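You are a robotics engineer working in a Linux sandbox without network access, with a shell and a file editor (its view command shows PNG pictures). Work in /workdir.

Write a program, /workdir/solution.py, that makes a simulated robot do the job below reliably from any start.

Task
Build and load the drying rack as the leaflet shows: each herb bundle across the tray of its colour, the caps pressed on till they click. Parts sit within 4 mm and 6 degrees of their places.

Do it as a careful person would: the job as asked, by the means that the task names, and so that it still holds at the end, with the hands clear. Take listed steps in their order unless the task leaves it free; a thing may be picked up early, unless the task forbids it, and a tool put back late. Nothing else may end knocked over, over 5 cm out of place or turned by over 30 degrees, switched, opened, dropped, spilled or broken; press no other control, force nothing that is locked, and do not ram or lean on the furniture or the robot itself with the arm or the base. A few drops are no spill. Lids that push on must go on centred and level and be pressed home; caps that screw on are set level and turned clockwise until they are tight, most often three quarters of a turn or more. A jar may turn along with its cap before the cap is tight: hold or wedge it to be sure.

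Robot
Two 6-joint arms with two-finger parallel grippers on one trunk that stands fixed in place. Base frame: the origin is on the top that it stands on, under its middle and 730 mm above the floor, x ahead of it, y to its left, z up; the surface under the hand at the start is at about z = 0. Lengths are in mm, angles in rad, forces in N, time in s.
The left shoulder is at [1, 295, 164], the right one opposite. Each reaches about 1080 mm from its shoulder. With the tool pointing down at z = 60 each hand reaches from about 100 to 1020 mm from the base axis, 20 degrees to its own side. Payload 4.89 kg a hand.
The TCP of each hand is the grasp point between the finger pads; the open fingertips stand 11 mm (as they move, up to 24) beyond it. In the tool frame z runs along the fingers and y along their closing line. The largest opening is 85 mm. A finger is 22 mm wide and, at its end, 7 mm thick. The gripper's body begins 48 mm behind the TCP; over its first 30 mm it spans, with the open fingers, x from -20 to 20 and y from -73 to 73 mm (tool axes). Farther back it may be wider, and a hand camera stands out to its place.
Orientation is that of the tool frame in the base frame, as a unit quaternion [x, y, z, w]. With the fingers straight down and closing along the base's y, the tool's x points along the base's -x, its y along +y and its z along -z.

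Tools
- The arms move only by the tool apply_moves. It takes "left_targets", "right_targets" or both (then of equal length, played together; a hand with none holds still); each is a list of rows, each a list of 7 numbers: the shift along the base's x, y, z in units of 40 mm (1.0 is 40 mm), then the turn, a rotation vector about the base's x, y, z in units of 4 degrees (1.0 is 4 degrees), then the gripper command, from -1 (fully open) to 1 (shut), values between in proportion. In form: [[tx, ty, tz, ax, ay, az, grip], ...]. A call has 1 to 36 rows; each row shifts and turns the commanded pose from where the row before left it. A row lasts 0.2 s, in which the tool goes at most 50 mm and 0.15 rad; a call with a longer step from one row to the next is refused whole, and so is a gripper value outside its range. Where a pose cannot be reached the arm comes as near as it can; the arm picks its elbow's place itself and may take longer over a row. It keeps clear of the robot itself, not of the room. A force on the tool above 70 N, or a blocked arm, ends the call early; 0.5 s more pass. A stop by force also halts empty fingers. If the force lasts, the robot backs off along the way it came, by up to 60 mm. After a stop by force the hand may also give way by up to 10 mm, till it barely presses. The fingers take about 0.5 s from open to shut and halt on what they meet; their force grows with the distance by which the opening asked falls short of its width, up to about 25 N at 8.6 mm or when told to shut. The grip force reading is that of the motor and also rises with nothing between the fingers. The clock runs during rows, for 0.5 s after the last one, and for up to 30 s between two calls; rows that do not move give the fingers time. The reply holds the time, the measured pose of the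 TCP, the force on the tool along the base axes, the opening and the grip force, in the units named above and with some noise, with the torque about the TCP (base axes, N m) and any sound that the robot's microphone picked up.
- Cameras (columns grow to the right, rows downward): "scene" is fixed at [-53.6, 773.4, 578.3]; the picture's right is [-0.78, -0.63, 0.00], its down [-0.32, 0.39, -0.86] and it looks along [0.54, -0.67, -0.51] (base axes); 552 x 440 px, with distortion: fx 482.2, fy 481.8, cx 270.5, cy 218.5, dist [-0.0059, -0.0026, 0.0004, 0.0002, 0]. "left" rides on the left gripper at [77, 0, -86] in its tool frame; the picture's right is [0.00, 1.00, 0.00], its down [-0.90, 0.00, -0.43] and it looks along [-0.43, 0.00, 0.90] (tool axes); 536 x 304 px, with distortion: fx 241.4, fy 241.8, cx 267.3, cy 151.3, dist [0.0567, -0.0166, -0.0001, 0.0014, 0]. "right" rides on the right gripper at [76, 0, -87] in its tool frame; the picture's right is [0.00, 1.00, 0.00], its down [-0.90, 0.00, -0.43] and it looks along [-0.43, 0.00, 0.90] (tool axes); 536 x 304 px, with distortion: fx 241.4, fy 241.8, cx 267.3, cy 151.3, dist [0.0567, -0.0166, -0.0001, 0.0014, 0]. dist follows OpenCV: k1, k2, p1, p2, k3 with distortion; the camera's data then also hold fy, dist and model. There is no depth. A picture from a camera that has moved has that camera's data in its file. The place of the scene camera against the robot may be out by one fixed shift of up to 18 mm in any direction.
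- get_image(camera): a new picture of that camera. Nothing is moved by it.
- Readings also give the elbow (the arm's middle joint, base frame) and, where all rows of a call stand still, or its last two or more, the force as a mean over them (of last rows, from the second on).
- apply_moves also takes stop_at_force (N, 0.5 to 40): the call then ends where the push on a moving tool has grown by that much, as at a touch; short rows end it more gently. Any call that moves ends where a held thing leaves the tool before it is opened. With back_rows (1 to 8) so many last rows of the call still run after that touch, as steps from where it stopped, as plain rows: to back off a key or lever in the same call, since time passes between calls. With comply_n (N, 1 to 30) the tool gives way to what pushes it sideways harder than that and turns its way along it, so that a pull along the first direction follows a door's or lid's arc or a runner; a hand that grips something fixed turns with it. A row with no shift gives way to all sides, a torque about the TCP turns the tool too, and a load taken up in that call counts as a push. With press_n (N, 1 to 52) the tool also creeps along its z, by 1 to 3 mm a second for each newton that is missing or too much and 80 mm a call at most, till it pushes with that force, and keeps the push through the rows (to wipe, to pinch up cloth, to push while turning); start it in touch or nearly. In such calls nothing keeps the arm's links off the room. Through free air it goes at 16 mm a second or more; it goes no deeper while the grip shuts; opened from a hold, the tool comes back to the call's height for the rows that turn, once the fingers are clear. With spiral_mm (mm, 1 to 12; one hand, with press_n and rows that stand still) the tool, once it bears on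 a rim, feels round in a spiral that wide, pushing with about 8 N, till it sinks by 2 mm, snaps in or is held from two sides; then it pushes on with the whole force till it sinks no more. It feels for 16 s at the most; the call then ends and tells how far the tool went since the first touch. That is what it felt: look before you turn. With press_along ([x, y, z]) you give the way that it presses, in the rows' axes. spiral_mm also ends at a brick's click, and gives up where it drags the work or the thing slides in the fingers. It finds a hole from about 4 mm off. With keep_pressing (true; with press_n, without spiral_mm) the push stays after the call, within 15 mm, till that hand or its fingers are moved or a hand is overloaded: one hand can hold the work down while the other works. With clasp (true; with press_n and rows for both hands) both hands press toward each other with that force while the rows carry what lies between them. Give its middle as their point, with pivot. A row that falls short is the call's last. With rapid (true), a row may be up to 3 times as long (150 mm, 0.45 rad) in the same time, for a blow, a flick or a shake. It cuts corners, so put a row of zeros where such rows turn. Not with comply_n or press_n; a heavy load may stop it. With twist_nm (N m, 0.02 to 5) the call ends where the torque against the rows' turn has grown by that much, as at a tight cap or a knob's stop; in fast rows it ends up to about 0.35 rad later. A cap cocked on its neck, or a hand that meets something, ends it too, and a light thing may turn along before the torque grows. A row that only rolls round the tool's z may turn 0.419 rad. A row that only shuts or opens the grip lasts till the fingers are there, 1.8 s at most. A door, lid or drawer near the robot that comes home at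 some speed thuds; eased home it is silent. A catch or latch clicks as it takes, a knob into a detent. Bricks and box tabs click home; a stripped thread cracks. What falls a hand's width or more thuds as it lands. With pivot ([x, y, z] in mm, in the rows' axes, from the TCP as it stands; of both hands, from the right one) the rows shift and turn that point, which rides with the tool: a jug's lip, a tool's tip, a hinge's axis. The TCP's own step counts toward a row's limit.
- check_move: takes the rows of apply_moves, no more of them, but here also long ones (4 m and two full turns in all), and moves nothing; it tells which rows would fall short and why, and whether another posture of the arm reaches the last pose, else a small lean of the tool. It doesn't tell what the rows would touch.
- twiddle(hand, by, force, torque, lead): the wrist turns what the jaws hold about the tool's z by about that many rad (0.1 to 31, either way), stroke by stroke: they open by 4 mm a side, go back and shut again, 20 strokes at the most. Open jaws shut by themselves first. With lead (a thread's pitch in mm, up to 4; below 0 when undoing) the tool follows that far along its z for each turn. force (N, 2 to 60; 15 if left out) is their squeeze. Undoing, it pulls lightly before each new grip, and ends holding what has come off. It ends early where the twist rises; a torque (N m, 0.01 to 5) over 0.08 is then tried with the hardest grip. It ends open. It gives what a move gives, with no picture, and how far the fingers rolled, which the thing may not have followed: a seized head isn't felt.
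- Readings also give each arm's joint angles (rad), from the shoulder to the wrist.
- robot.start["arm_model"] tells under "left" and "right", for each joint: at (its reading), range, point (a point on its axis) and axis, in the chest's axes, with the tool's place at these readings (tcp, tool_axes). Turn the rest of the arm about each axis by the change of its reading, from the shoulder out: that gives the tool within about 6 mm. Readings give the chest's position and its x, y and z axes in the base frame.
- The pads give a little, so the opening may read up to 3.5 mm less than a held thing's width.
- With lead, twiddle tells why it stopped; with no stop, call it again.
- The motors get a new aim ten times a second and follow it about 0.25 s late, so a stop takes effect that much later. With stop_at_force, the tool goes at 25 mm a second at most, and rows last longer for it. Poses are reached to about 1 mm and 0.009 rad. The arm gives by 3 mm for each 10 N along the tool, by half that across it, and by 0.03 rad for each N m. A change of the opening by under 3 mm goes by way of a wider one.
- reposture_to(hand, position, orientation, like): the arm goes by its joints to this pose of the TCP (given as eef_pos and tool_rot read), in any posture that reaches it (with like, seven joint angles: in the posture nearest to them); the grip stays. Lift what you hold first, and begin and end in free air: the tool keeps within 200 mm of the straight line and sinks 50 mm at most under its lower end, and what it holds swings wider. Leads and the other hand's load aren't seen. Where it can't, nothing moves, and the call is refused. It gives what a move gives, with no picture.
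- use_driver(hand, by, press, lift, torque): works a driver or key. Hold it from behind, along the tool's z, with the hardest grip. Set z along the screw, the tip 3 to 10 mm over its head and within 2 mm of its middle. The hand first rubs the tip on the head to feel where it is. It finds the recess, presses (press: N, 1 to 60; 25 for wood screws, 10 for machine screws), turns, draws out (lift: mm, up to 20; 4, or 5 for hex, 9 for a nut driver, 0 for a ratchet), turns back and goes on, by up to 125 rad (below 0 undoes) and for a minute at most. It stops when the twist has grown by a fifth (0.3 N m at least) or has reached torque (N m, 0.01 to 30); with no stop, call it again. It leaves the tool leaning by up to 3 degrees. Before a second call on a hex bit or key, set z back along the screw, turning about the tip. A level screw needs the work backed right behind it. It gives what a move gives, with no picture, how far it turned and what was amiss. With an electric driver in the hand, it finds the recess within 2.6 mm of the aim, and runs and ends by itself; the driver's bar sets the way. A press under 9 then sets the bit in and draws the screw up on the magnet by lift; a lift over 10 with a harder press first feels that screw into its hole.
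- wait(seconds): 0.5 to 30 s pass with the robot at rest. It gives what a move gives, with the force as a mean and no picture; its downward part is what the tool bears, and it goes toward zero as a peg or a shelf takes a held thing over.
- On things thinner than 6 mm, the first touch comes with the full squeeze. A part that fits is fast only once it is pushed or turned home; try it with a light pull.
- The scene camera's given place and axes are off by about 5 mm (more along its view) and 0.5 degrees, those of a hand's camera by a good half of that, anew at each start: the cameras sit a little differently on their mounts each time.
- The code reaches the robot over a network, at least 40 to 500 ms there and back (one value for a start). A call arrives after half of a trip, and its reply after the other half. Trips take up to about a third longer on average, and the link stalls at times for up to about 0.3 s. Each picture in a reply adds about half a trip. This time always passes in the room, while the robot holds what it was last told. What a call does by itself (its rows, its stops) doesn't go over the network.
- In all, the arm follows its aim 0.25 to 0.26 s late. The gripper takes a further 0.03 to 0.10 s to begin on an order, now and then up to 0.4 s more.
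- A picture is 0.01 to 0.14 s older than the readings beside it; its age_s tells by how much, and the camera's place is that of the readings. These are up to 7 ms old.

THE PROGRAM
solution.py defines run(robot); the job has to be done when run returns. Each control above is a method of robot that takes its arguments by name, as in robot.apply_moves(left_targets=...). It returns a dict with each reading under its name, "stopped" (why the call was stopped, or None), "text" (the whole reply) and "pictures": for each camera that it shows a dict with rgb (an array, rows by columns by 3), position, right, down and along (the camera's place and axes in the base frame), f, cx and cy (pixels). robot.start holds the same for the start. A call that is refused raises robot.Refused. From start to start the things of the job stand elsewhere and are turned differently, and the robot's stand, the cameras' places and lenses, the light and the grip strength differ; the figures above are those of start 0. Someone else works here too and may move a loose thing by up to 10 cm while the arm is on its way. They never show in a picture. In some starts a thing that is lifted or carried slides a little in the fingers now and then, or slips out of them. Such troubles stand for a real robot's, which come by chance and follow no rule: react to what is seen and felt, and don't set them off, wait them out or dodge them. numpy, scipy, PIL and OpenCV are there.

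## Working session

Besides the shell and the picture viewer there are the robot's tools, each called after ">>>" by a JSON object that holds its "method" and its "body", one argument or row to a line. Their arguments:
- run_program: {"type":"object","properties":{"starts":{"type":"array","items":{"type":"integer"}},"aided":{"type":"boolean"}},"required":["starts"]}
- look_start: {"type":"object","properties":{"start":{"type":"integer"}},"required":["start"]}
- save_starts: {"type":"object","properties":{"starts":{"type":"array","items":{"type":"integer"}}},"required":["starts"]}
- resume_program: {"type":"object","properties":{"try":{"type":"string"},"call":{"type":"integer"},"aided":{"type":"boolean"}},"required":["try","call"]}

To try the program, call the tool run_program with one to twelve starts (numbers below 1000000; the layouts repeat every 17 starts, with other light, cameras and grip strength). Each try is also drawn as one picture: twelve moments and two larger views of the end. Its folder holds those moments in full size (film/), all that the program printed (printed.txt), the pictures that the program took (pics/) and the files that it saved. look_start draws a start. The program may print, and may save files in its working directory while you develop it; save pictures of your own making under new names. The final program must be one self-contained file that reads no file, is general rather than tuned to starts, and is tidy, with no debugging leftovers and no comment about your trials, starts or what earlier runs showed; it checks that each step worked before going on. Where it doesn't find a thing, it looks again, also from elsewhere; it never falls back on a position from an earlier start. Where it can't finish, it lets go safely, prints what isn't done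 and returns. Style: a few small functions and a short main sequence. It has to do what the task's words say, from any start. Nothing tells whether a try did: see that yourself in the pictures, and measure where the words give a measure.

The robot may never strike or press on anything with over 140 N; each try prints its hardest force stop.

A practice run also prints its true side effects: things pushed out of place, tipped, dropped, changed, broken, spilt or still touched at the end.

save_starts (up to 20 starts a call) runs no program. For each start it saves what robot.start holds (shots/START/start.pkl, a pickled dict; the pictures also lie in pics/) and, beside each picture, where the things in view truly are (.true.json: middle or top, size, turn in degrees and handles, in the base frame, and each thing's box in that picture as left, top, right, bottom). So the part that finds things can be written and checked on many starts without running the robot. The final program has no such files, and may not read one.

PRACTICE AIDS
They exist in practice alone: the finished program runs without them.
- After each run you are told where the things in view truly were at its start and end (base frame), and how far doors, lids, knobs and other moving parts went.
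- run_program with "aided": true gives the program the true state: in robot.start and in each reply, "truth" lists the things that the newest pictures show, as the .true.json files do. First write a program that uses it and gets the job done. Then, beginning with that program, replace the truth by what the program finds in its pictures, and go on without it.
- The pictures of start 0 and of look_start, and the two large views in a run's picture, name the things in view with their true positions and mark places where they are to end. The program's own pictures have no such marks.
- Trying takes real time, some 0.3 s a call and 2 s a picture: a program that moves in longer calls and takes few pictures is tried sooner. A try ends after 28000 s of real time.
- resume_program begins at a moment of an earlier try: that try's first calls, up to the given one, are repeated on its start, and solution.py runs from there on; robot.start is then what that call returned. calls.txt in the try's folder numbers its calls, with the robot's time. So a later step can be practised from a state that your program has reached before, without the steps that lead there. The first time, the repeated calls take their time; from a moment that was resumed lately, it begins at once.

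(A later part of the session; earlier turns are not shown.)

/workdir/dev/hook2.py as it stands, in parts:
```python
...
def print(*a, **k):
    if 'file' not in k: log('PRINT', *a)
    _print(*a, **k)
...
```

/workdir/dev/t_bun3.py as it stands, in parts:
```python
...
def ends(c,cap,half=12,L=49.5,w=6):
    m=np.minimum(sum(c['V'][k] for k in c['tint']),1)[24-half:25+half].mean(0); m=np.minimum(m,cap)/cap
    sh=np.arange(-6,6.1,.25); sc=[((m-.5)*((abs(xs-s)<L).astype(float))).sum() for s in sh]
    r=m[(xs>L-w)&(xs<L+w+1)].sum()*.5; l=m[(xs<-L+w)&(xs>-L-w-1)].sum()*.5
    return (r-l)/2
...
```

>>> {"method": "run_program", "body": {
  "starts": [301,302,303,304,305,306,307,308,309,310],
  "aided": false
}}

```text
start 301: the program ran to its end; ended at 1797 s after 1061 calls; force stops 0; side effects: none; picture: runs/035_start301/film.png
truly, at the start (base frame, mm): rack foot middle [401.0, 26.0, 16.0], turned -96.0 degrees; ladder side middle [438.0, 237.0, 121.0], turned -90.0 degrees; top rail middle [575.0, 492.0, 6.0], turned -173.0 degrees; ladder side middle [438.0, 173.0, 121.0], turned -90.0 degrees; top rail middle [598.0, 316.0, 6.0], turned -162.0 degrees; green drying tray middle [199.0, 75.0, 12.0], turned -86.0 degrees; mint bundle middle [281.0, -151.0, 9.0], turned 0.0 degrees; yellow drying tray middle [267.0, 461.0, 12.0], turned 58.0 degrees; chamomile bundle middle [580.0, -269.0, 9.0], turned 106.0 degrees; red drying tray middle [317.0, -408.0, 12.0], turned -37.0 degrees; rose bundle middle [432.0, -242.0, 9.0], turned -116.0 degrees; purple drying tray middle [245.0, 252.0, 12.0], turned -15.0 degrees; lavender bundle middle [526.0, -416.0, 9.0], turned 62.0 degrees; drying sign middle [438.0, 303.0, 54.0], turned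 0.0 degrees; dowel cap middle [119.0, -143.0, 9.0], turned 16.0 degrees; dowel cap middle [415.0, -133.0, 9.0], turned -134.0 degrees
truly, at the end (base frame, mm): rack foot middle [402.0, 26.0, 16.0], turned -97.0 degrees; ladder side middle [394.0, -45.0, 121.0], turned -97.0 degrees; top rail middle [437.0, 22.0, 219.0], turned -97.0 degrees; ladder side middle [411.0, 96.0, 121.0], turned -96.0 degrees; top rail middle [369.0, 29.0, 219.0], turned -96.0 degrees; green drying tray middle [199.0, 75.0, 12.0], turned -86.0 degrees; mint bundle middle [281.0, -151.0, 9.0], turned 0.0 degrees; yellow drying tray middle [267.0, 461.0, 12.0], turned 58.0 degrees; chamomile bundle middle [580.0, -269.0, 9.0], turned 106.0 degrees; red drying tray middle [317.0, -408.0, 12.0], turned -37.0 degrees; rose bundle middle [432.0, -242.0, 9.0], turned -116.0 degrees; purple drying tray middle [245.0, 252.0, 12.0], turned -15.0 degrees; lavender bundle middle [526.0, -416.0, 9.0], turned 62.0 degrees; drying sign middle [438.0, 303.0, 54.0], turned 0.0 degrees; dowel cap middle [119.0, -143.0, 9.0], turned 16.0 degrees; dowel cap middle [428.0, -49.0, 234.0], turned -112.0 degrees
Trying again: the cap slipped out of the fingers
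Trying again: the cap is out of reach
Trying again: the cap is out of reach
Trying again: the cap is out of reach
Trying again: the cap is out of reach
Trying again: the cap is out of reach
Trying again: the cap is out of reach
Not finished, because the cap is out of reach. Not in place: green tray, yellow tray, red tray, purple tray, mint bundle, chamomile bundle, rose bundle, lavender bundle, cap, cap, sign.

start 302: the program ran to its end; ended at 1230 s after 623 calls; force stops 0; side effects: none; picture: runs/035_start302/film.png
truly, at the start (base frame, mm): rack foot middle [418.0, -70.0, 16.0], turned -178.0 degrees; ladder side middle [438.0, 137.0, 121.0], turned -90.0 degrees; top rail middle [581.0, 332.0, 6.0], turned 132.0 degrees; ladder side middle [438.0, 73.0, 121.0], turned -90.0 degrees; top rail middle [463.0, 368.0, 6.0], turned 95.0 degrees; green drying tray middle [202.0, -170.0, 12.0], turned 138.0 degrees; mint bundle middle [688.0, -444.0, 9.0], turned 107.0 degrees; yellow drying tray middle [241.0, 332.0, 12.0], turned 85.0 degrees; chamomile bundle middle [406.0, -394.0, 9.0], turned 20.0 degrees; red drying tray middle [239.0, -508.0, 12.0], turned -127.0 degrees; rose bundle middle [418.0, -306.0, 9.0], turned 19.0 degrees; purple drying tray middle [268.0, 109.0, 12.0], turned -89.0 degrees; lavender bundle middle [495.0, -553.0, 9.0], turned -157.0 degrees; drying sign middle [438.0, 203.0, 54.0], turned 0.0 degrees; dowel cap middle [613.0, -343.0, 9.0], turned 164.0 degrees; dowel cap middle [457.0, -245.0, 9.0], turned -178.0 degrees
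truly, at the end (base frame, mm): rack foot middle [418.0, -71.0, 16.0], turned -178.0 degrees; ladder side middle [347.0, -74.0, 121.0], turned -178.0 degrees; top rail middle [420.0, -104.0, 219.0], turned -177.0 degrees; ladder side middle [489.0, -68.0, 121.0], turned -178.0 degrees; top rail middle [417.0, -37.0, 219.0], turned -178.0 degrees; green drying tray middle [417.0, -53.0, 58.0], turned -178.0 degrees; yellow drying tray middle [418.0, -53.0, 100.0], turned -178.0 degrees; red drying tray middle [416.0, -55.0, 142.0], turned -178.0 degrees; rose bundle middle [417.0, -65.0, 143.0], turned 3.0 degrees; purple drying tray middle [417.0, -55.0, 184.0], turned -178.0 degrees; lavender bundle middle [418.0, -65.0, 185.0], turned -178.0 degrees; drying sign middle [420.0, -105.0, 246.0], turned -178.0 degrees; dowel cap middle [490.0, -102.0, 234.0], turned 100.0 degrees; dowel cap middle [487.0, -34.0, 234.0], turned 125.0 degrees; dowel cap middle [348.0, -108.0, 234.0], turned -59.0 degrees; dowel cap middle [346.0, -40.0, 234.0], turned 70.0 degrees
The rack is built and loaded.

start 303: the program ran to its end; ended at 1517 s after 751 calls; force stops 0; side effects: none; picture: runs/035_start303/film.png
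truly, at the start (base frame, mm): rack foot middle [406.0, -63.0, 16.0], turned 173.0 degrees; ladder side middle [438.0, 137.0, 121.0], turned -90.0 degrees; top rail middle [559.0, 334.0, 6.0], turned 87.0 degrees; ladder side middle [438.0, 73.0, 121.0], turned -90.0 degrees; top rail middle [327.0, 321.0, 6.0], turned 94.0 degrees; green drying tray middle [215.0, -274.0, 12.0], turned 9.0 degrees; mint bundle middle [592.0, -358.0, 9.0], turned -8.0 degrees; yellow drying tray middle [193.0, 226.0, 12.0], turned 136.0 degrees; chamomile bundle middle [499.0, -316.0, 9.0], turned -87.0 degrees; red drying tray middle [234.0, -516.0, 12.0], turned 127.0 degrees; rose bundle middle [379.0, -223.0, 9.0], turned -112.0 degrees; purple drying tray middle [199.0, -125.0, 12.0], turned 1.0 degrees; lavender bundle middle [483.0, -436.0, 9.0], turned 180.0 degrees; drying sign middle [438.0, 203.0, 54.0], turned 0.0 degrees; dowel cap middle [437.0, 35.0, 9.0], turned -103.0 degrees; dowel cap middle [503.0, -503.0, 9.0], turned -159.0 degrees
truly, at the end (base frame, mm): rack foot middle [406.0, -63.0, 16.0], turned 173.0 degrees; ladder side middle [335.0, -55.0, 121.0], turned -7.0 degrees; top rail middle [402.0, -97.0, 219.0], turned 173.0 degrees; ladder side middle [477.0, -72.0, 121.0], turned -7.0 degrees; top rail middle [411.0, -29.0, 219.0], turned 173.0 degrees; green drying tray middle [407.0, -45.0, 58.0], turned 173.0 degrees; mint bundle middle [406.0, -57.0, 59.0], turned -8.0 degrees; yellow drying tray middle [407.0, -46.0, 100.0], turned 173.0 degrees; chamomile bundle middle [406.0, -57.0, 101.0], turned -7.0 degrees; red drying tray middle [407.0, -46.0, 142.0], turned 173.0 degrees; rose bundle middle [407.0, -59.0, 143.0], turned -8.0 degrees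; purple drying tray middle [407.0, -47.0, 184.0], turned 173.0 degrees; lavender bundle middle [405.0, -59.0, 185.0], turned 173.0 degrees; drying sign middle [401.0, -97.0, 246.0], turned 173.0 degrees; dowel cap middle [340.0, -21.0, 234.0], turned -50.0 degrees; dowel cap middle [472.0, -106.0, 234.0], turned -160.0 degrees
Trying again: the mint bundle is not where it was
The rack is built and loaded.

start 304: the program ran to its end; ended at 1328 s after 787 calls; force stops 0; side effects: none; picture: runs/035_start304/film.png
truly, at the start (base frame, mm): rack foot middle [408.0, -76.0, 16.0], turned 82.0 degrees; ladder side middle [438.0, 137.0, 121.0], turned -90.0 degrees; top rail middle [193.0, 131.0, 6.0], turned -176.0 degrees; ladder side middle [438.0, 73.0, 121.0], turned -90.0 degrees; top rail middle [511.0, 343.0, 6.0], turned 166.0 degrees; green drying tray middle [240.0, -246.0, 12.0], turned -87.0 degrees; mint bundle middle [323.0, -397.0, 9.0], turned -83.0 degrees; yellow drying tray middle [189.0, 274.0, 12.0], turned -39.0 degrees; chamomile bundle middle [449.0, -305.0, 9.0], turned -99.0 degrees; red drying tray middle [259.0, -540.0, 12.0], turned 167.0 degrees; rose bundle middle [388.0, -295.0, 9.0], turned -90.0 degrees; purple drying tray middle [205.0, -13.0, 12.0], turned 32.0 degrees; lavender bundle middle [418.0, -543.0, 9.0], turned -134.0 degrees; drying sign middle [438.0, 203.0, 54.0], turned 0.0 degrees; dowel cap middle [443.0, -215.0, 9.0], turned -30.0 degrees; dowel cap middle [589.0, -381.0, 9.0], turned 77.0 degrees
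truly, at the end (base frame, mm): rack foot middle [397.0, -78.0, 16.0], turned 9.0 degrees; ladder side middle [467.0, -67.0, 121.0], turned -171.0 degrees; top rail middle [403.0, -112.0, 219.0], turned -171.0 degrees; ladder side middle [327.0, -89.0, 121.0], turned -171.0 degrees; top rail middle [393.0, -44.0, 219.0], turned -171.0 degrees; green drying tray middle [399.0, -96.0, 58.0], turned 9.0 degrees; yellow drying tray middle [399.0, -95.0, 100.0], turned 9.0 degrees; red drying tray middle [399.0, -95.0, 142.0], turned 9.0 degrees; rose bundle middle [399.0, -85.0, 143.0], turned 11.0 degrees; purple drying tray middle [399.0, -94.0, 184.0], turned 9.0 degrees; lavender bundle middle [395.0, -84.0, 185.0], turned -171.0 degrees; drying sign middle [392.0, -44.0, 246.0], turned 9.0 degrees; dowel cap middle [473.0, -100.0, 234.0], turned -76.0 degrees; dowel cap middle [462.0, -33.0, 234.0], turned 75.0 degrees; dowel cap middle [332.0, -123.0, 234.0], turned 136.0 degrees; dowel cap middle [322.0, -55.0, 234.0], turned -19.0 degrees
Trying again: the fingers did not get the foot
The rack is built and loaded.

start 305: the program ran to its end; ended at 1054 s after 638 calls; force stops 0; side effects: none; picture: runs/035_start305/film.png
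truly, at the start (base frame, mm): rack foot middle [427.0, -24.0, 16.0], turned 91.0 degrees; ladder side middle [438.0, 187.0, 121.0], turned -90.0 degrees; top rail middle [514.0, 349.0, 6.0], turned 150.0 degrees; ladder side middle [438.0, 123.0, 121.0], turned -90.0 degrees; top rail middle [346.0, 373.0, 6.0], turned -48.0 degrees; green drying tray middle [241.0, -221.0, 12.0], turned 26.0 degrees; mint bundle middle [479.0, -368.0, 9.0], turned -89.0 degrees; yellow drying tray middle [280.0, 202.0, 12.0], turned -93.0 degrees; chamomile bundle middle [461.0, -228.0, 9.0], turned 106.0 degrees; red drying tray middle [203.0, -437.0, 12.0], turned 74.0 degrees; rose bundle middle [382.0, -240.0, 9.0], turned -85.0 degrees; purple drying tray middle [208.0, 1.0, 12.0], turned -80.0 degrees; lavender bundle middle [384.0, -456.0, 9.0], turned -72.0 degrees; drying sign middle [438.0, 253.0, 54.0], turned 0.0 degrees; dowel cap middle [408.0, -376.0, 9.0], turned -91.0 degrees; dowel cap middle [311.0, -444.0, 9.0], turned 73.0 degrees
truly, at the end (base frame, mm): rack foot middle [398.0, -31.0, 16.0], turned 20.0 degrees; ladder side middle [464.0, -7.0, 121.0], turned -160.0 degrees; top rail middle [387.0, 2.0, 219.0], turned -160.0 degrees; ladder side middle [331.0, -54.0, 121.0], turned -160.0 degrees; top rail middle [410.0, -63.0, 219.0], turned 20.0 degrees; green drying tray middle [402.0, -48.0, 58.0], turned 20.0 degrees; yellow drying tray middle [403.0, -46.0, 100.0], turned 20.0 degrees; red drying tray middle [402.0, -46.0, 142.0], turned 20.0 degrees; purple drying tray middle [403.0, -47.0, 184.0], turned 19.0 degrees; lavender bundle middle [399.0, -37.0, 185.0], turned 18.0 degrees; drying sign middle [387.0, 1.0, 246.0], turned 19.0 degrees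; dowel cap middle [453.0, 25.0, 234.0], turned -80.0 degrees; dowel cap middle [476.0, -39.0, 234.0], turned 68.0 degrees; dowel cap middle [319.0, -22.0, 234.0], turned 16.0 degrees; dowel cap middle [342.0, -86.0, 234.0], turned -56.0 degrees
The rack is built and loaded.

start 306: the program ran to its end; ended at 1214 s after 780 calls; force stops 0; side effects: none; picture: runs/035_start306/film.png
truly, at the start (base frame, mm): rack foot middle [437.0, -48.0, 16.0], turned 75.0 degrees; ladder side middle [438.0, 187.0, 121.0], turned -90.0 degrees; top rail middle [377.0, 424.0, 6.0], turned -94.0 degrees; ladder side middle [438.0, 123.0, 121.0], turned -90.0 degrees; top rail middle [619.0, 373.0, 6.0], turned -136.0 degrees; green drying tray middle [256.0, -213.0, 12.0], turned -171.0 degrees; mint bundle middle [454.0, -323.0, 9.0], turned 164.0 degrees; yellow drying tray middle [250.0, 349.0, 12.0], turned -171.0 degrees; chamomile bundle middle [628.0, -336.0, 9.0], turned 23.0 degrees; red drying tray middle [258.0, -484.0, 12.0], turned 48.0 degrees; rose bundle middle [410.0, -223.0, 9.0], turned 111.0 degrees; purple drying tray middle [197.0, -36.0, 12.0], turned -158.0 degrees; lavender bundle middle [565.0, -459.0, 9.0], turned -166.0 degrees; drying sign middle [438.0, 253.0, 54.0], turned 0.0 degrees; dowel cap middle [479.0, -263.0, 9.0], turned -155.0 degrees; dowel cap middle [326.0, -99.0, 9.0], turned -72.0 degrees
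truly, at the end (base frame, mm): rack foot middle [417.0, -17.0, 16.0], turned -6.0 degrees; ladder side middle [488.0, -25.0, 121.0], turned -6.0 degrees; top rail middle [413.0, -51.0, 219.0], turned -6.0 degrees; ladder side middle [346.0, -9.0, 121.0], turned -6.0 degrees; top rail middle [421.0, 16.0, 219.0], turned 174.0 degrees; green drying tray middle [416.0, -36.0, 58.0], turned -7.0 degrees; mint bundle middle [418.0, -24.0, 59.0], turned -6.0 degrees; yellow drying tray middle [414.0, -34.0, 100.0], turned -6.0 degrees; chamomile bundle middle [414.0, -23.0, 101.0], turned -7.0 degrees; red drying tray middle [415.0, -36.0, 142.0], turned -6.0 degrees; rose bundle middle [417.0, -25.0, 143.0], turned -6.0 degrees; purple drying tray middle [417.0, -33.0, 184.0], turned -6.0 degrees; lavender bundle middle [417.0, -21.0, 185.0], turned -6.0 degrees; drying sign middle [422.0, 16.0, 246.0], turned -7.0 degrees; dowel cap middle [343.0, -43.0, 234.0], turned -149.0 degrees; dowel cap middle [491.0, 9.0, 234.0], turned -27.0 degrees
Trying again: the fingers did not get the yellow tray
The rack is built and loaded.

start 307: the program ran to its end; ended at 1468 s after 752 calls; force stops 0; side effects: none; picture: runs/035_start307/film.png
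truly, at the start (base frame, mm): rack foot middle [374.0, -103.0, 16.0], turned -74.0 degrees; ladder side middle [438.0, 137.0, 121.0], turned -90.0 degrees; top rail middle [398.0, 321.0, 6.0], turned 82.0 degrees; ladder side middle [438.0, 73.0, 121.0], turned -90.0 degrees; top rail middle [544.0, 297.0, 6.0], turned 162.0 degrees; mint bundle middle [445.0, -451.0, 9.0], turned -103.0 degrees; yellow drying tray middle [234.0, 214.0, 12.0], turned 57.0 degrees; chamomile bundle middle [481.0, -308.0, 9.0], turned -108.0 degrees; red drying tray middle [232.0, -484.0, 12.0], turned 14.0 degrees; rose bundle middle [325.0, -311.0, 9.0], turned 94.0 degrees; lavender bundle middle [560.0, -557.0, 9.0], turned -64.0 degrees; drying sign middle [438.0, 203.0, 54.0], turned 0.0 degrees; dowel cap middle [529.0, -465.0, 9.0], turned 122.0 degrees; dowel cap middle [362.0, -463.0, 9.0], turned -136.0 degrees; dowel cap middle [499.0, -100.0, 9.0], turned -28.0 degrees; dowel cap middle [587.0, -384.0, 9.0], turned -57.0 degrees
truly, at the end (base frame, mm): rack foot middle [379.0, -101.0, 16.0], turned -75.0 degrees; ladder side middle [398.0, -170.0, 121.0], turned -74.0 degrees; top rail middle [411.0, -92.0, 219.0], turned 105.0 degrees; ladder side middle [360.0, -32.0, 121.0], turned -75.0 degrees; top rail middle [346.0, -110.0, 219.0], turned 105.0 degrees; green drying tray middle [362.0, -106.0, 58.0], turned -75.0 degrees; yellow drying tray middle [362.0, -106.0, 100.0], turned -74.0 degrees; chamomile bundle middle [373.0, -103.0, 101.0], turned -75.0 degrees; red drying tray middle [363.0, -106.0, 142.0], turned -74.0 degrees; rose bundle middle [373.0, -103.0, 143.0], turned 106.0 degrees; purple drying tray middle [362.0, -107.0, 184.0], turned -75.0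 degrees; lavender bundle middle [372.0, -103.0, 185.0], turned -75.0 degrees; drying sign middle [411.0, -93.0, 246.0], turned -75.0 degrees; dowel cap middle [327.0, -41.0, 234.0], turned 117.0 degrees; dowel cap middle [431.0, -161.0, 234.0], turned -135.0 degrees; dowel cap middle [365.0, -179.0, 234.0], turned -70.0 degrees
The rack is built and loaded.

start 308: the program ran to its end; ended at 1135 s after 678 calls; force stops 0; side effects: none; picture: runs/035_start308/film.png
truly, at the start (base frame, mm): rack foot middle [384.0, 33.0, 16.0], turned -95.0 degrees; ladder side middle [438.0, 237.0, 121.0], turned -90.0 degrees; top rail middle [390.0, 415.0, 6.0], turned -93.0 degrees; ladder side middle [438.0, 173.0, 121.0], turned -90.0 degrees; top rail middle [516.0, 466.0, 6.0], turned 89.0 degrees; green drying tray middle [214.0, -151.0, 12.0], turned -95.0 degrees; mint bundle middle [449.0, -484.0, 9.0], turned 170.0 degrees; yellow drying tray middle [238.0, 270.0, 12.0], turned 48.0 degrees; chamomile bundle middle [471.0, -173.0, 9.0], turned -97.0 degrees; red drying tray middle [226.0, -378.0, 12.0], turned 85.0 degrees; rose bundle middle [410.0, -386.0, 9.0], turned -100.0 degrees; purple drying tray middle [172.0, 44.0, 12.0], turned 115.0 degrees; lavender bundle middle [398.0, -205.0, 9.0], turned -70.0 degrees; drying sign middle [438.0, 303.0, 54.0], turned 0.0 degrees; dowel cap middle [681.0, -262.0, 9.0], turned -32.0 degrees; dowel cap middle [526.0, -183.0, 9.0], turned -54.0 degrees
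truly, at the end (base frame, mm): rack foot middle [391.0, 32.0, 16.0], turned -95.0 degrees; ladder side middle [386.0, -39.0, 121.0], turned -95.0 degrees; top rail middle [357.0, 35.0, 219.0], turned -95.0 degrees; ladder side middle [397.0, 103.0, 121.0], turned -95.0 degrees; top rail middle [425.0, 29.0, 219.0], turned 85.0 degrees; green drying tray middle [374.0, 35.0, 58.0], turned -95.0 degrees; yellow drying tray middle [374.0, 34.0, 100.0], turned -95.0 degrees; red drying tray middle [375.0, 33.0, 142.0], turned -95.0 degrees; purple drying tray middle [374.0, 34.0, 184.0], turned -95.0 degrees; lavender bundle middle [385.0, 33.0, 185.0], turned -95.0 degrees; drying sign middle [425.0, 29.0, 246.0], turned -94.0 degrees; dowel cap middle [431.0, 100.0, 234.0], turned -1.0 degrees; dowel cap middle [352.0, -36.0, 234.0], turned -69.0 degrees; dowel cap middle [420.0, -42.0, 234.0], turned 12.0 degrees; dowel cap middle [363.0, 105.0, 234.0], turned -173.0 degrees
Trying again: the fingers did not get the purple tray
The rack is built and loaded.

start 309: the program ran to its end; ended at 1582 s after 839 calls; force stops 0; side effects: none; picture: runs/035_start309/film.png
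truly, at the start (base frame, mm): rack foot middle [305.0, 4.0, 16.0], turned 1.0 degrees; ladder side middle [438.0, 237.0, 121.0], turned -90.0 degrees; top rail middle [523.0, 410.0, 6.0], turned -87.0 degrees; ladder side middle [438.0, 173.0, 121.0], turned -90.0 degrees; top rail middle [418.0, 484.0, 6.0], turned -75.0 degrees; green drying tray middle [236.0, -190.0, 12.0], turned -102.0 degrees; mint bundle middle [629.0, -312.0, 9.0], turned -40.0 degrees; yellow drying tray middle [280.0, 414.0, 12.0], turned -90.0 degrees; chamomile bundle middle [478.0, -264.0, 9.0], turned 25.0 degrees; red drying tray middle [256.0, -404.0, 12.0], turned 69.0 degrees; rose bundle middle [470.0, 23.0, 9.0], turned -103.0 degrees; purple drying tray middle [108.0, 167.0, 12.0], turned -105.0 degrees; lavender bundle middle [443.0, -416.0, 9.0], turned 103.0 degrees; drying sign middle [438.0, 303.0, 54.0], turned 0.0 degrees; dowel cap middle [502.0, -85.0, 9.0], turned -156.0 degrees; dowel cap middle [581.0, -388.0, 9.0], turned -115.0 degrees
truly, at the end (base frame, mm): rack foot middle [305.0, 5.0, 16.0], turned 1.0 degrees; ladder side middle [376.0, 6.0, 121.0], turned -179.0 degrees; top rail middle [305.0, 38.0, 219.0], turned 1.0 degrees; ladder side middle [234.0, 4.0, 121.0], turned -179.0 degrees; top rail middle [306.0, -30.0, 219.0], turned 1.0 degrees; green drying tray middle [304.0, -13.0, 58.0], turned 1.0 degrees; mint bundle middle [302.0, -2.0, 59.0], turned 1.0 degrees; yellow drying tray middle [304.0, -13.0, 100.0], turned 1.0 degrees; chamomile bundle middle [304.0, -3.0, 101.0], turned 1.0 degrees; red drying tray middle [305.0, -13.0, 142.0], turned 1.0 degrees; rose bundle middle [306.0, -1.0, 143.0], turned -178.0 degrees; purple drying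 tray middle [304.0, -13.0, 184.0], turned 1.0 degrees; lavender bundle middle [303.0, -4.0, 185.0], turned -179.0 degrees; drying sign middle [305.0, 39.0, 246.0], turned 1.0 degrees; dowel cap middle [376.0, -28.0, 234.0], turned -152.0 degrees; dowel cap middle [233.0, 38.0, 234.0], turned -103.0 degrees
Trying again: the green tray slipped out of the fingers
The rack is built and loaded.

start 310: the program ran to its end; ended at 1146 s after 625 calls; force stops 0; side effects: none; picture: runs/035_start310/film.png
truly, at the start (base frame, mm): rack foot middle [397.0, 29.0, 16.0], turned -86.0 degrees; ladder side middle [438.0, 237.0, 121.0], turned -90.0 degrees; top rail middle [489.0, 348.0, 6.0], turned 4.0 degrees; ladder side middle [438.0, 173.0, 121.0], turned -90.0 degrees; top rail middle [473.0, 454.0, 6.0], turned -134.0 degrees; green drying tray middle [148.0, -208.0, 12.0], turned 41.0 degrees; mint bundle middle [537.0, -257.0, 9.0], turned -176.0 degrees; yellow drying tray middle [275.0, 438.0, 12.0], turned 134.0 degrees; chamomile bundle middle [479.0, -160.0, 9.0], turned -100.0 degrees; red drying tray middle [215.0, -426.0, 12.0], turned 132.0 degrees; rose bundle middle [224.0, -65.0, 9.0], turned -12.0 degrees; purple drying tray middle [169.0, 157.0, 12.0], turned -43.0 degrees; lavender bundle middle [323.0, -181.0, 9.0], turned 80.0 degrees; drying sign middle [438.0, 303.0, 54.0], turned 0.0 degrees; dowel cap middle [613.0, -283.0, 9.0], turned -5.0 degrees; dowel cap middle [518.0, -351.0, 9.0], turned 50.0 degrees
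truly, at the end (base frame, mm): rack foot middle [399.0, 29.0, 16.0], turned -87.0 degrees; ladder side middle [404.0, -42.0, 121.0], turned -87.0 degrees; top rail middle [366.0, 27.0, 219.0], turned 94.0 degrees; ladder side middle [395.0, 100.0, 121.0], turned -87.0 degrees; top rail middle [433.0, 31.0, 219.0], turned -86.0 degrees; green drying tray middle [381.0, 28.0, 58.0], turned -86.0 degrees; yellow drying tray middle [381.0, 28.0, 100.0], turned -87.0 degrees; red drying tray middle [382.0, 27.0, 142.0], turned -87.0 degrees; purple drying tray middle [383.0, 27.0, 184.0], turned -87.0 degrees; lavender bundle middle [394.0, 28.0, 185.0], turned 93.0 degrees; drying sign middle [434.0, 31.0, 246.0], turned -86.0 degrees; dowel cap middle [429.0, 101.0, 234.0], turned -26.0 degrees; dowel cap middle [438.0, -40.0, 234.0], turned 62.0 degrees; dowel cap middle [370.0, -44.0, 234.0], turned -95.0 degrees; dowel cap middle [361.0, 97.0, 234.0], turned -18.0 degrees
The rack is built and loaded.
```

```bash
cd /workdir; cat dev/check_end.py; python3 dev/check_end.py <<'E'
302: F 418 -71 16 -178; L 347 -74 121 -178; R 420 -104 219 -177; L 489 -68 121 -178; R 417 -37 219 -178; T 417 -53 58 -178; T 418 -53 100 -178; T 416 -55 142 -178; B 417 -65 143 3; T 417 -55 184 -178; B 418 -65 185 -178; S 420 -105 246 -178; C 490 -102 234 0; C 487 -34 234 0; C 348 -108 234 0; C 346 -40 234 0
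303: F 406 -63 16 173; L 335 -55 121 -7; R 402 -97 219 173; L 477 -72 121 -7; R 411 -29 219 173; T 407 -45 58 173; B 406 -57 59 -8; T 407 -46 100 173; B 406 -57 101 -7; T 407 -46 142 173; B 407 -59 143 -8; T 407 -47 184 173; B 405 -59 185 173; S 401 -97 246 173; C 340 -21 234 0; C 472 -106 234 0
304: F 397 -78 16 9; L 467 -67 121 -171; R 403 -112 219 -171; L 327 -89 121 -171; R 393 -44 219 -171; T 399 -96 58 9; T 399 -95 100 9; T 399 -95 142 9; B 399 -85 143 11; T 399 -94 184 9; B 395 -84 185 -171; S 392 -44 246 9; C 473 -100 234 0; C 462 -33 234 0; C 332 -123 234 0; C 322 -55 234 0
305: F 398 -31 16 20; L 464 -7 121 -160; R 387 2 219 -160; L 331 -54 121 -160; R 410 -63 219 20; T 402 -48 58 20; T 403 -46 100 20; T 402 -46 142 20; T 403 -47 184 19; B 399 -37 185 18; S 387 1 246 19; C 453 25 234 0; C 476 -39 234 0; C 319 -22 234 0; C 342 -86 234 0
306: F 417 -17 16 -6; L 488 -25 121 -6; R 413 -51 219 -6; L 346 -9 121 -6; R 421 16 219 174; T 416 -36 58 -7; B 418 -24 59 -6; T 414 -34 100 -6; B 414 -23 101 -7; T 415 -36 142 -6; B 417 -25 143 -6; T 417 -33 184 -6; B 417 -21 185 -6; S 422 16 246 -7; C 343 -43 234 0; C 491 9 234 0
307: F 379 -101 16 -75; L 398 -170 121 -74; R 411 -92 219 105; L 360 -32 121 -75; R 346 -110 219 105; T 362 -106 58 -75; T 362 -106 100 -74; B 373 -103 101 -75; T 363 -106 142 -74; B 373 -103 143 106; T 362 -107 184 -75; B 372 -103 185 -75; S 411 -93 246 -75; C 327 -41 234 0; C 431 -161 234 0; C 365 -179 234 0
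308: F 391 32 16 -95; L 386 -39 121 -95; R 357 35 219 -95; L 397 103 121 -95; R 425 29 219 85; T 374 35 58 -95; T 374 34 100 -95; T 375 33 142 -95; T 374 34 184 -95; B 385 33 185 -95; S 425 29 246 -94; C 431 100 234 0; C 352 -36 234 0; C 420 -42 234 0; C 363 105 234 0
309: F 305 5 16 1; L 376 6 121 -179; R 305 38 219 1; L 234 4 121 -179; R 306 -30 219 1; T 304 -13 58 1; B 302 -2 59 1; T 304 -13 100 1; B 304 -3 101 1; T 305 -13 142 1; B 306 -1 143 -178; T 304 -13 184 1; B 303 -4 185 -179; S 305 39 246 1; C 376 -28 234 0; C 233 38 234 0
310: F 399 29 16 -87; L 404 -42 121 -87; R 366 27 219 94; L 395 100 121 -87; R 433 31 219 -86; T 381 28 58 -86; T 381 28 100 -87; T 382 27 142 -87; T 383 27 184 -87; B 394 28 185 93; S 434 31 246 -86; C 429 101 234 0; C 438 -40 234 0; C 370 -44 234 0; C 361 97 234 0
E
grep -n -i "slip\|thud\|left the\|snap\|click" runs/035_start301/calls.txt | cut -c1-250 | head -20; head -3 runs/035_start301/calls.txt | cut -c1-300; ls runs/035_start301 runs/035_start301/film; ls runs/035_start301/pics | wc -l
```

```text
"""stdin: lines 'start: name x y z yaw; ...' (foot first); prints each part's offset from its place in the foot's frame"""
import sys,numpy as np
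for line in sys.stdin:
    if ':' not in line: continue
    name,rest=line.split(':'); parts=[p.split() for p in rest.split(';')]
    f=np.array(parts[0][1:],float); a=np.radians(f[3]); R=np.array([[np.cos(a),-np.sin(a)],[np.sin(a),np.cos(a)]]); out=[]; worst=0; wy=0
    for k,*v in parts[1:]:
        v=np.array(v,float); o=np.r_[(v[:2]-f[:2])@R,v[2]]
        P={'L':[(x,0,121) for x in(-71,71)],'R':[(0,y,219) for y in(-34,34)],'C':[(x,y,234) for x in(-71,71) for y in(-34,34)],'S':[(0,34,246)],
           'T':[(0,-17,z) for z in(58,100,142,184)],'B':[(0,-6,z) for z in(59,101,143,185)]}[k]
        d=min((o-p for p in np.array(P)),key=np.linalg.norm); per=360 if k in 'TS' else 180
        yaw=0 if k=='C' else (v[3]-f[3]+per/2)%per-per/2
        worst=max(worst,np.linalg.norm(d)); wy=max(wy,abs(yaw))
        if np.linalg.norm(d)>2.2: out.append(f"{k}{v[2]:.0f}{d.round(1).tolist()}")
    print(name,'worst %.1f mm %.0f deg'%(worst,wy),*out)
302 worst 1.7 mm 1 deg
303 worst 2.6 mm 1 deg B185[1.5, 2.2, 0.0]
304 worst 2.9 mm 2 deg B185[-2.9, 0.4, 0.0]
305 worst 2.1 mm 2 deg
306 worst 2.4 mm 1 deg T58[1.0, -2.0, 0.0] B101[-2.4, -0.3, 0.0]
307 worst 1.7 mm 1 deg
308 worst 1.5 mm 1 deg
309 worst 3.7 mm 1 deg B59[-3.1, -0.9, 0.0] B101[-1.1, -2.0, 0.0] B185[-2.2, -3.0, 0.0]
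310 worst 1.5 mm 1 deg
1 1.7 s apply_moves
2 3.2 s apply_moves
3 3.5 s check_move
runs/035_start301:
calls.txt
film
film.png
pics
printed.txt
solution.py

runs/035_start301/film:
00_0s.png
01_66s.png
02_118s.png
03_194s.png
04_302s.png
05_414s.png
06_639s.png
07_840s.png
08_1045s.png
09_1298s.png
10_1515s.png
11_1797s.png
538
```

View /workdir/runs/035_start301/film.png

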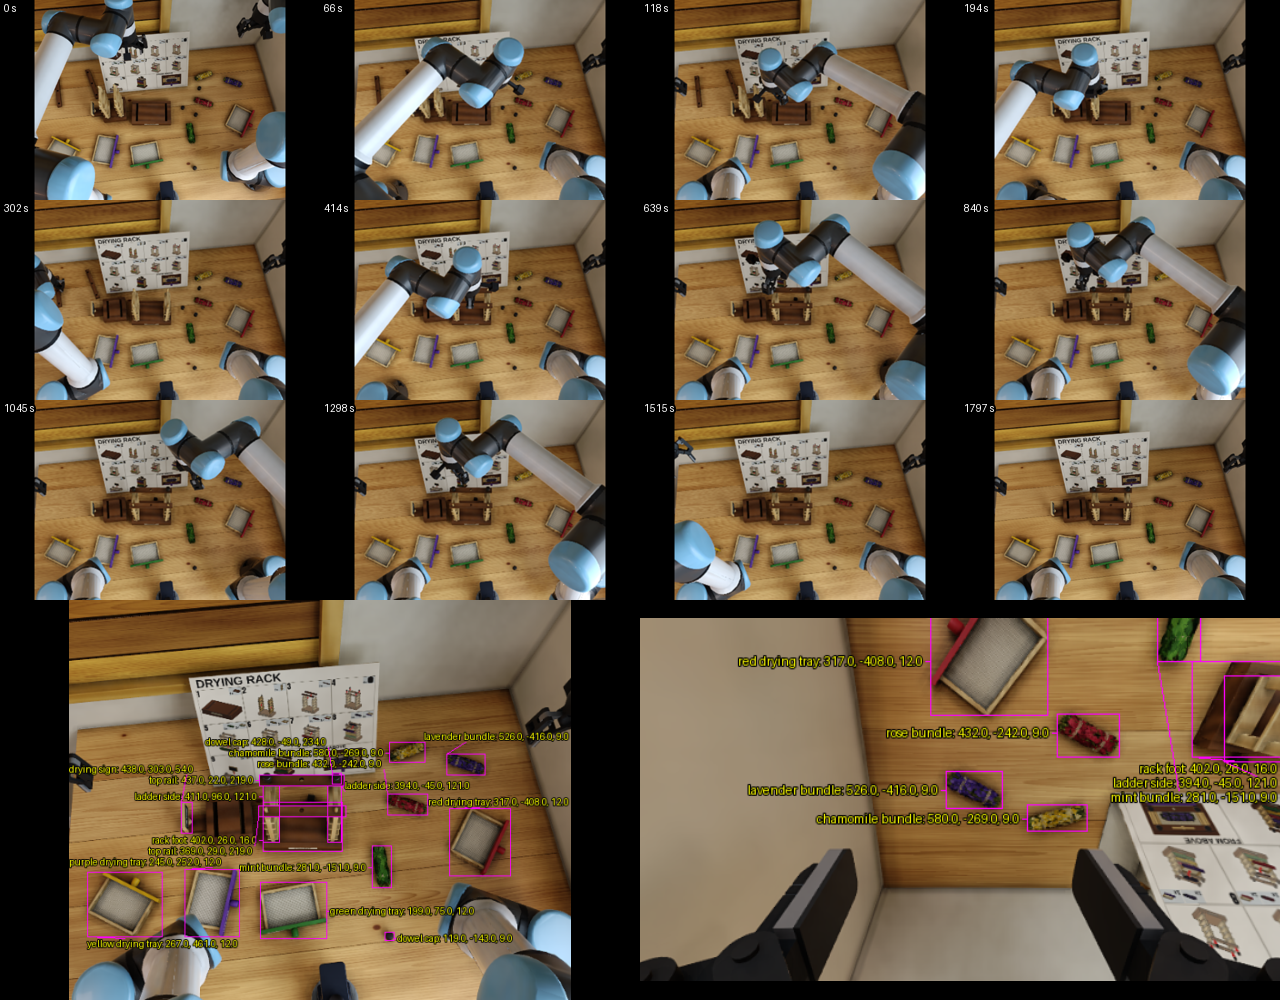

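```bash
cd /workdir; python3 - <<'PY'
import cv2,glob,numpy as np
ims=[]
for k in range(302,311):
    im=cv2.imread(sorted(glob.glob(f'runs/035_start{k}/film/*.png'))[-1]); h,w=im.shape[:2]
    im=cv2.resize(im[int(h*.2):int(h*.8),int(w*.2):int(w*.8)],(600,480),interpolation=cv2.INTER_CUBIC)
    cv2.putText(im,str(k),(5,25),0,.8,(0,255,255),2); ims.append(im)
cv2.imwrite('/tmp/ends.png',np.vstack([np.hstack(ims[i:i+3]) for i in (0,3,6)]))
ims=[]
for k in range(302,311):
    p=sorted(glob.glob(f'runs/035_start{k}/pics/*.png'),key=lambda s:int(s.split('/')[-1].split('_')[0]))
    for f in p[-3:]:
        im=cv2.imread(f); cv2.putText(im,f"{k} {f.split('/')[-1]}",(5,20),0,.6,(0,255,255),2); ims.append(cv2.resize(im,(536,304)))
cv2.imwrite('/tmp/last_a.png',np.vstack([np.hstack(ims[i:i+3]) for i in range(0,15,3)]))
cv2.imwrite('/tmp/last_b.png',np.vstack([np.hstack(ims[i:i+3]) for i in range(15,27,3)]))
p=sorted(glob.glob('runs/035_start301/pics/*.png'),key=lambda s:int(s.split('/')[-1].split('_')[0])); print(len(p),[f.split('/')[-1] for f in p[-30:]])
ims=[cv2.resize(cv2.imread(f),(536,304)) for f in p[-12:]]
cv2.imwrite('/tmp/s301.png',np.vstack([np.hstack(ims[i:i+3]) for i in range(0,12,3)]))
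PY
cmp solution.py runs/035_start305/solution.py && echo same
```

```text
269 ['1024_left.png', '1027_left.png', '1030_left.png', '1033_left.png', '1038_right.png', '1041_right.png', '1044_right.png', '1048_right.png', '1052_right.png', '1055_right.png', '1058_right.png', '1063_left.png', '1066_left.png', '1069_left.png', '1072_left.png', '1077_right.png', '1080_right.png', '1083_right.png', '1086_right.png', '1089_right.png', '1092_right.png', '1095_right.png', '1098_right.png', '1101_right.png', '1104_right.png', '1108_right.png', '1111_right.png', '1114_right.png', '1118_right.png', '1121_right.png']
same
```

View /tmp/ends.png

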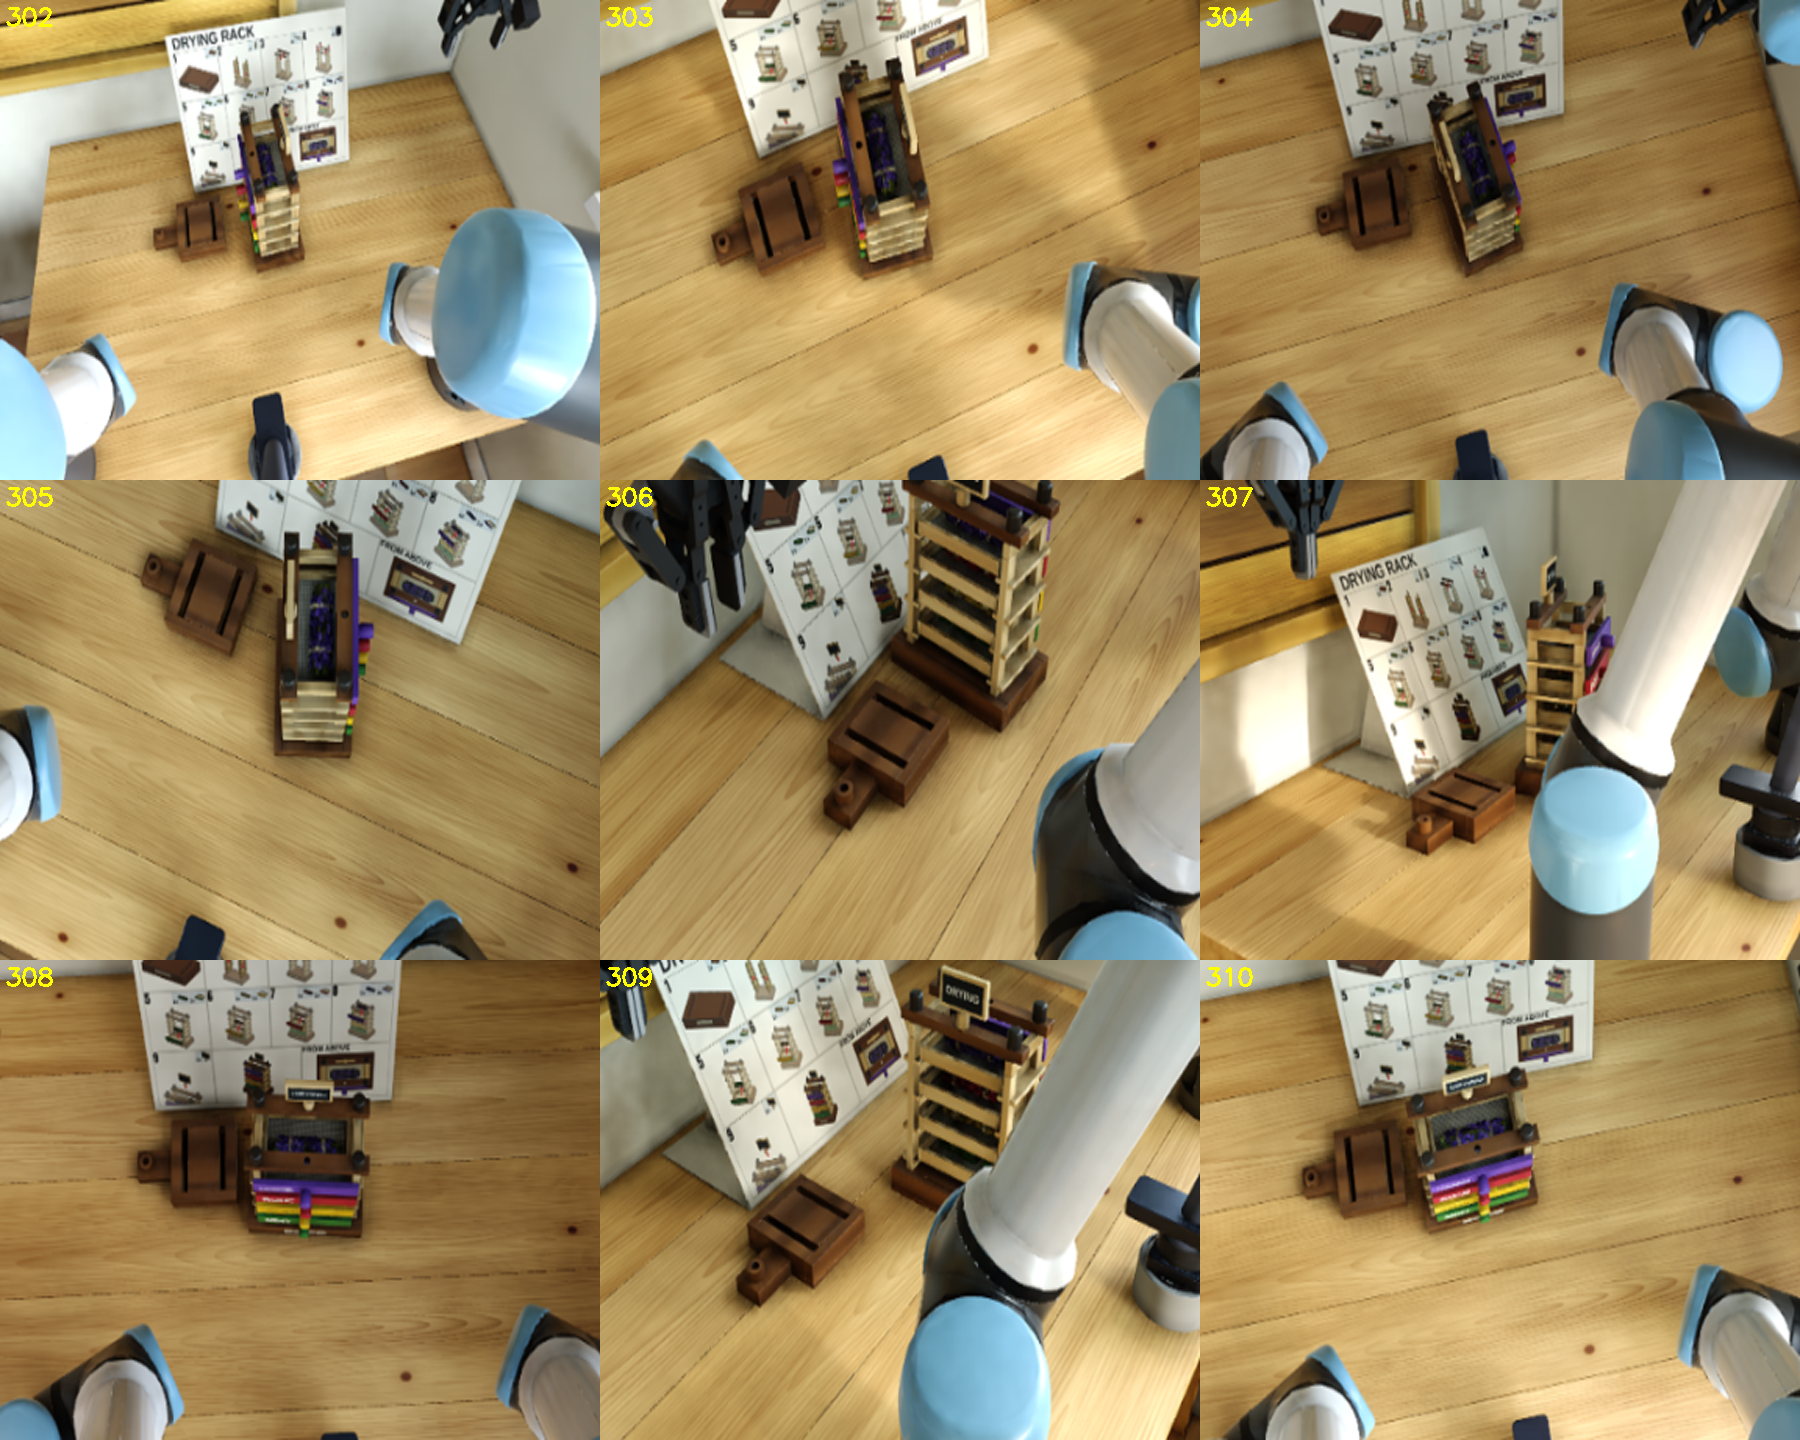

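View /tmp/s301.png

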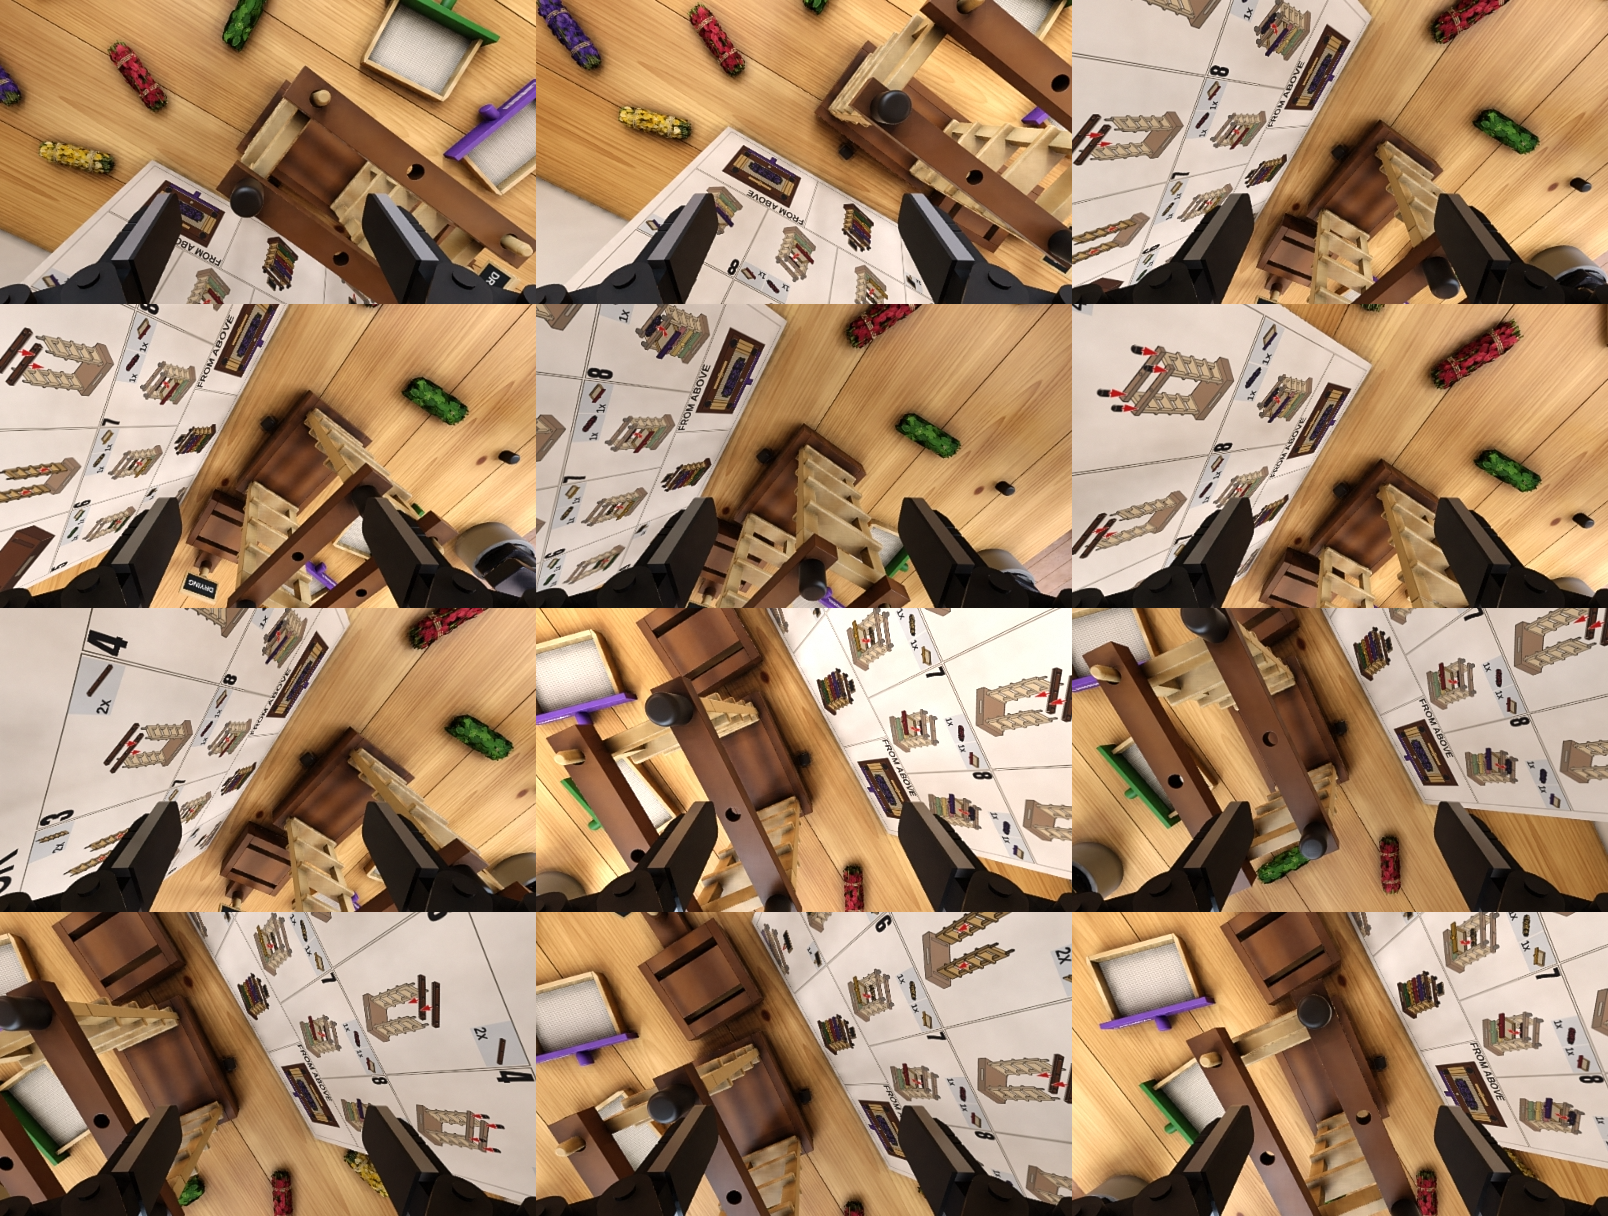

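```bash
cd /workdir; python3 - <<'PY'
import cv2,glob,numpy as np
ims=[]
for k in (303,306,307,309):
    p=sorted(glob.glob(f'runs/035_start{k}/pics/*.png'),key=lambda s:int(s.split('/')[-1].split('_')[0]))
    for f in p[-4:]:
        im=cv2.resize(cv2.imread(f),(536,304)); cv2.putText(im,f"{k} {f.split('/')[-1]}",(5,20),0,.6,(0,255,255),2); ims.append(im)
cv2.imwrite('/tmp/caps4.png',np.vstack([np.hstack(ims[i:i+4]) for i in range(0,16,4)]))
PY
python3 -m pyflakes solution.py 2>/dev/null | head; grep -n "open(\|truth\|pickle" solution.py | head; head -12 solution.py
```

```text
"""Builds and loads the herb drying rack with two arms, guided by the hand cameras.

Lengths are in mm, angles in degrees unless noted; a pose is a 4 x 4 matrix.
"""
import re
from contextlib import suppress
from copy import copy
from dataclasses import dataclass, field
from functools import cache
from itertools import combinations, islice, product

import cv2
```

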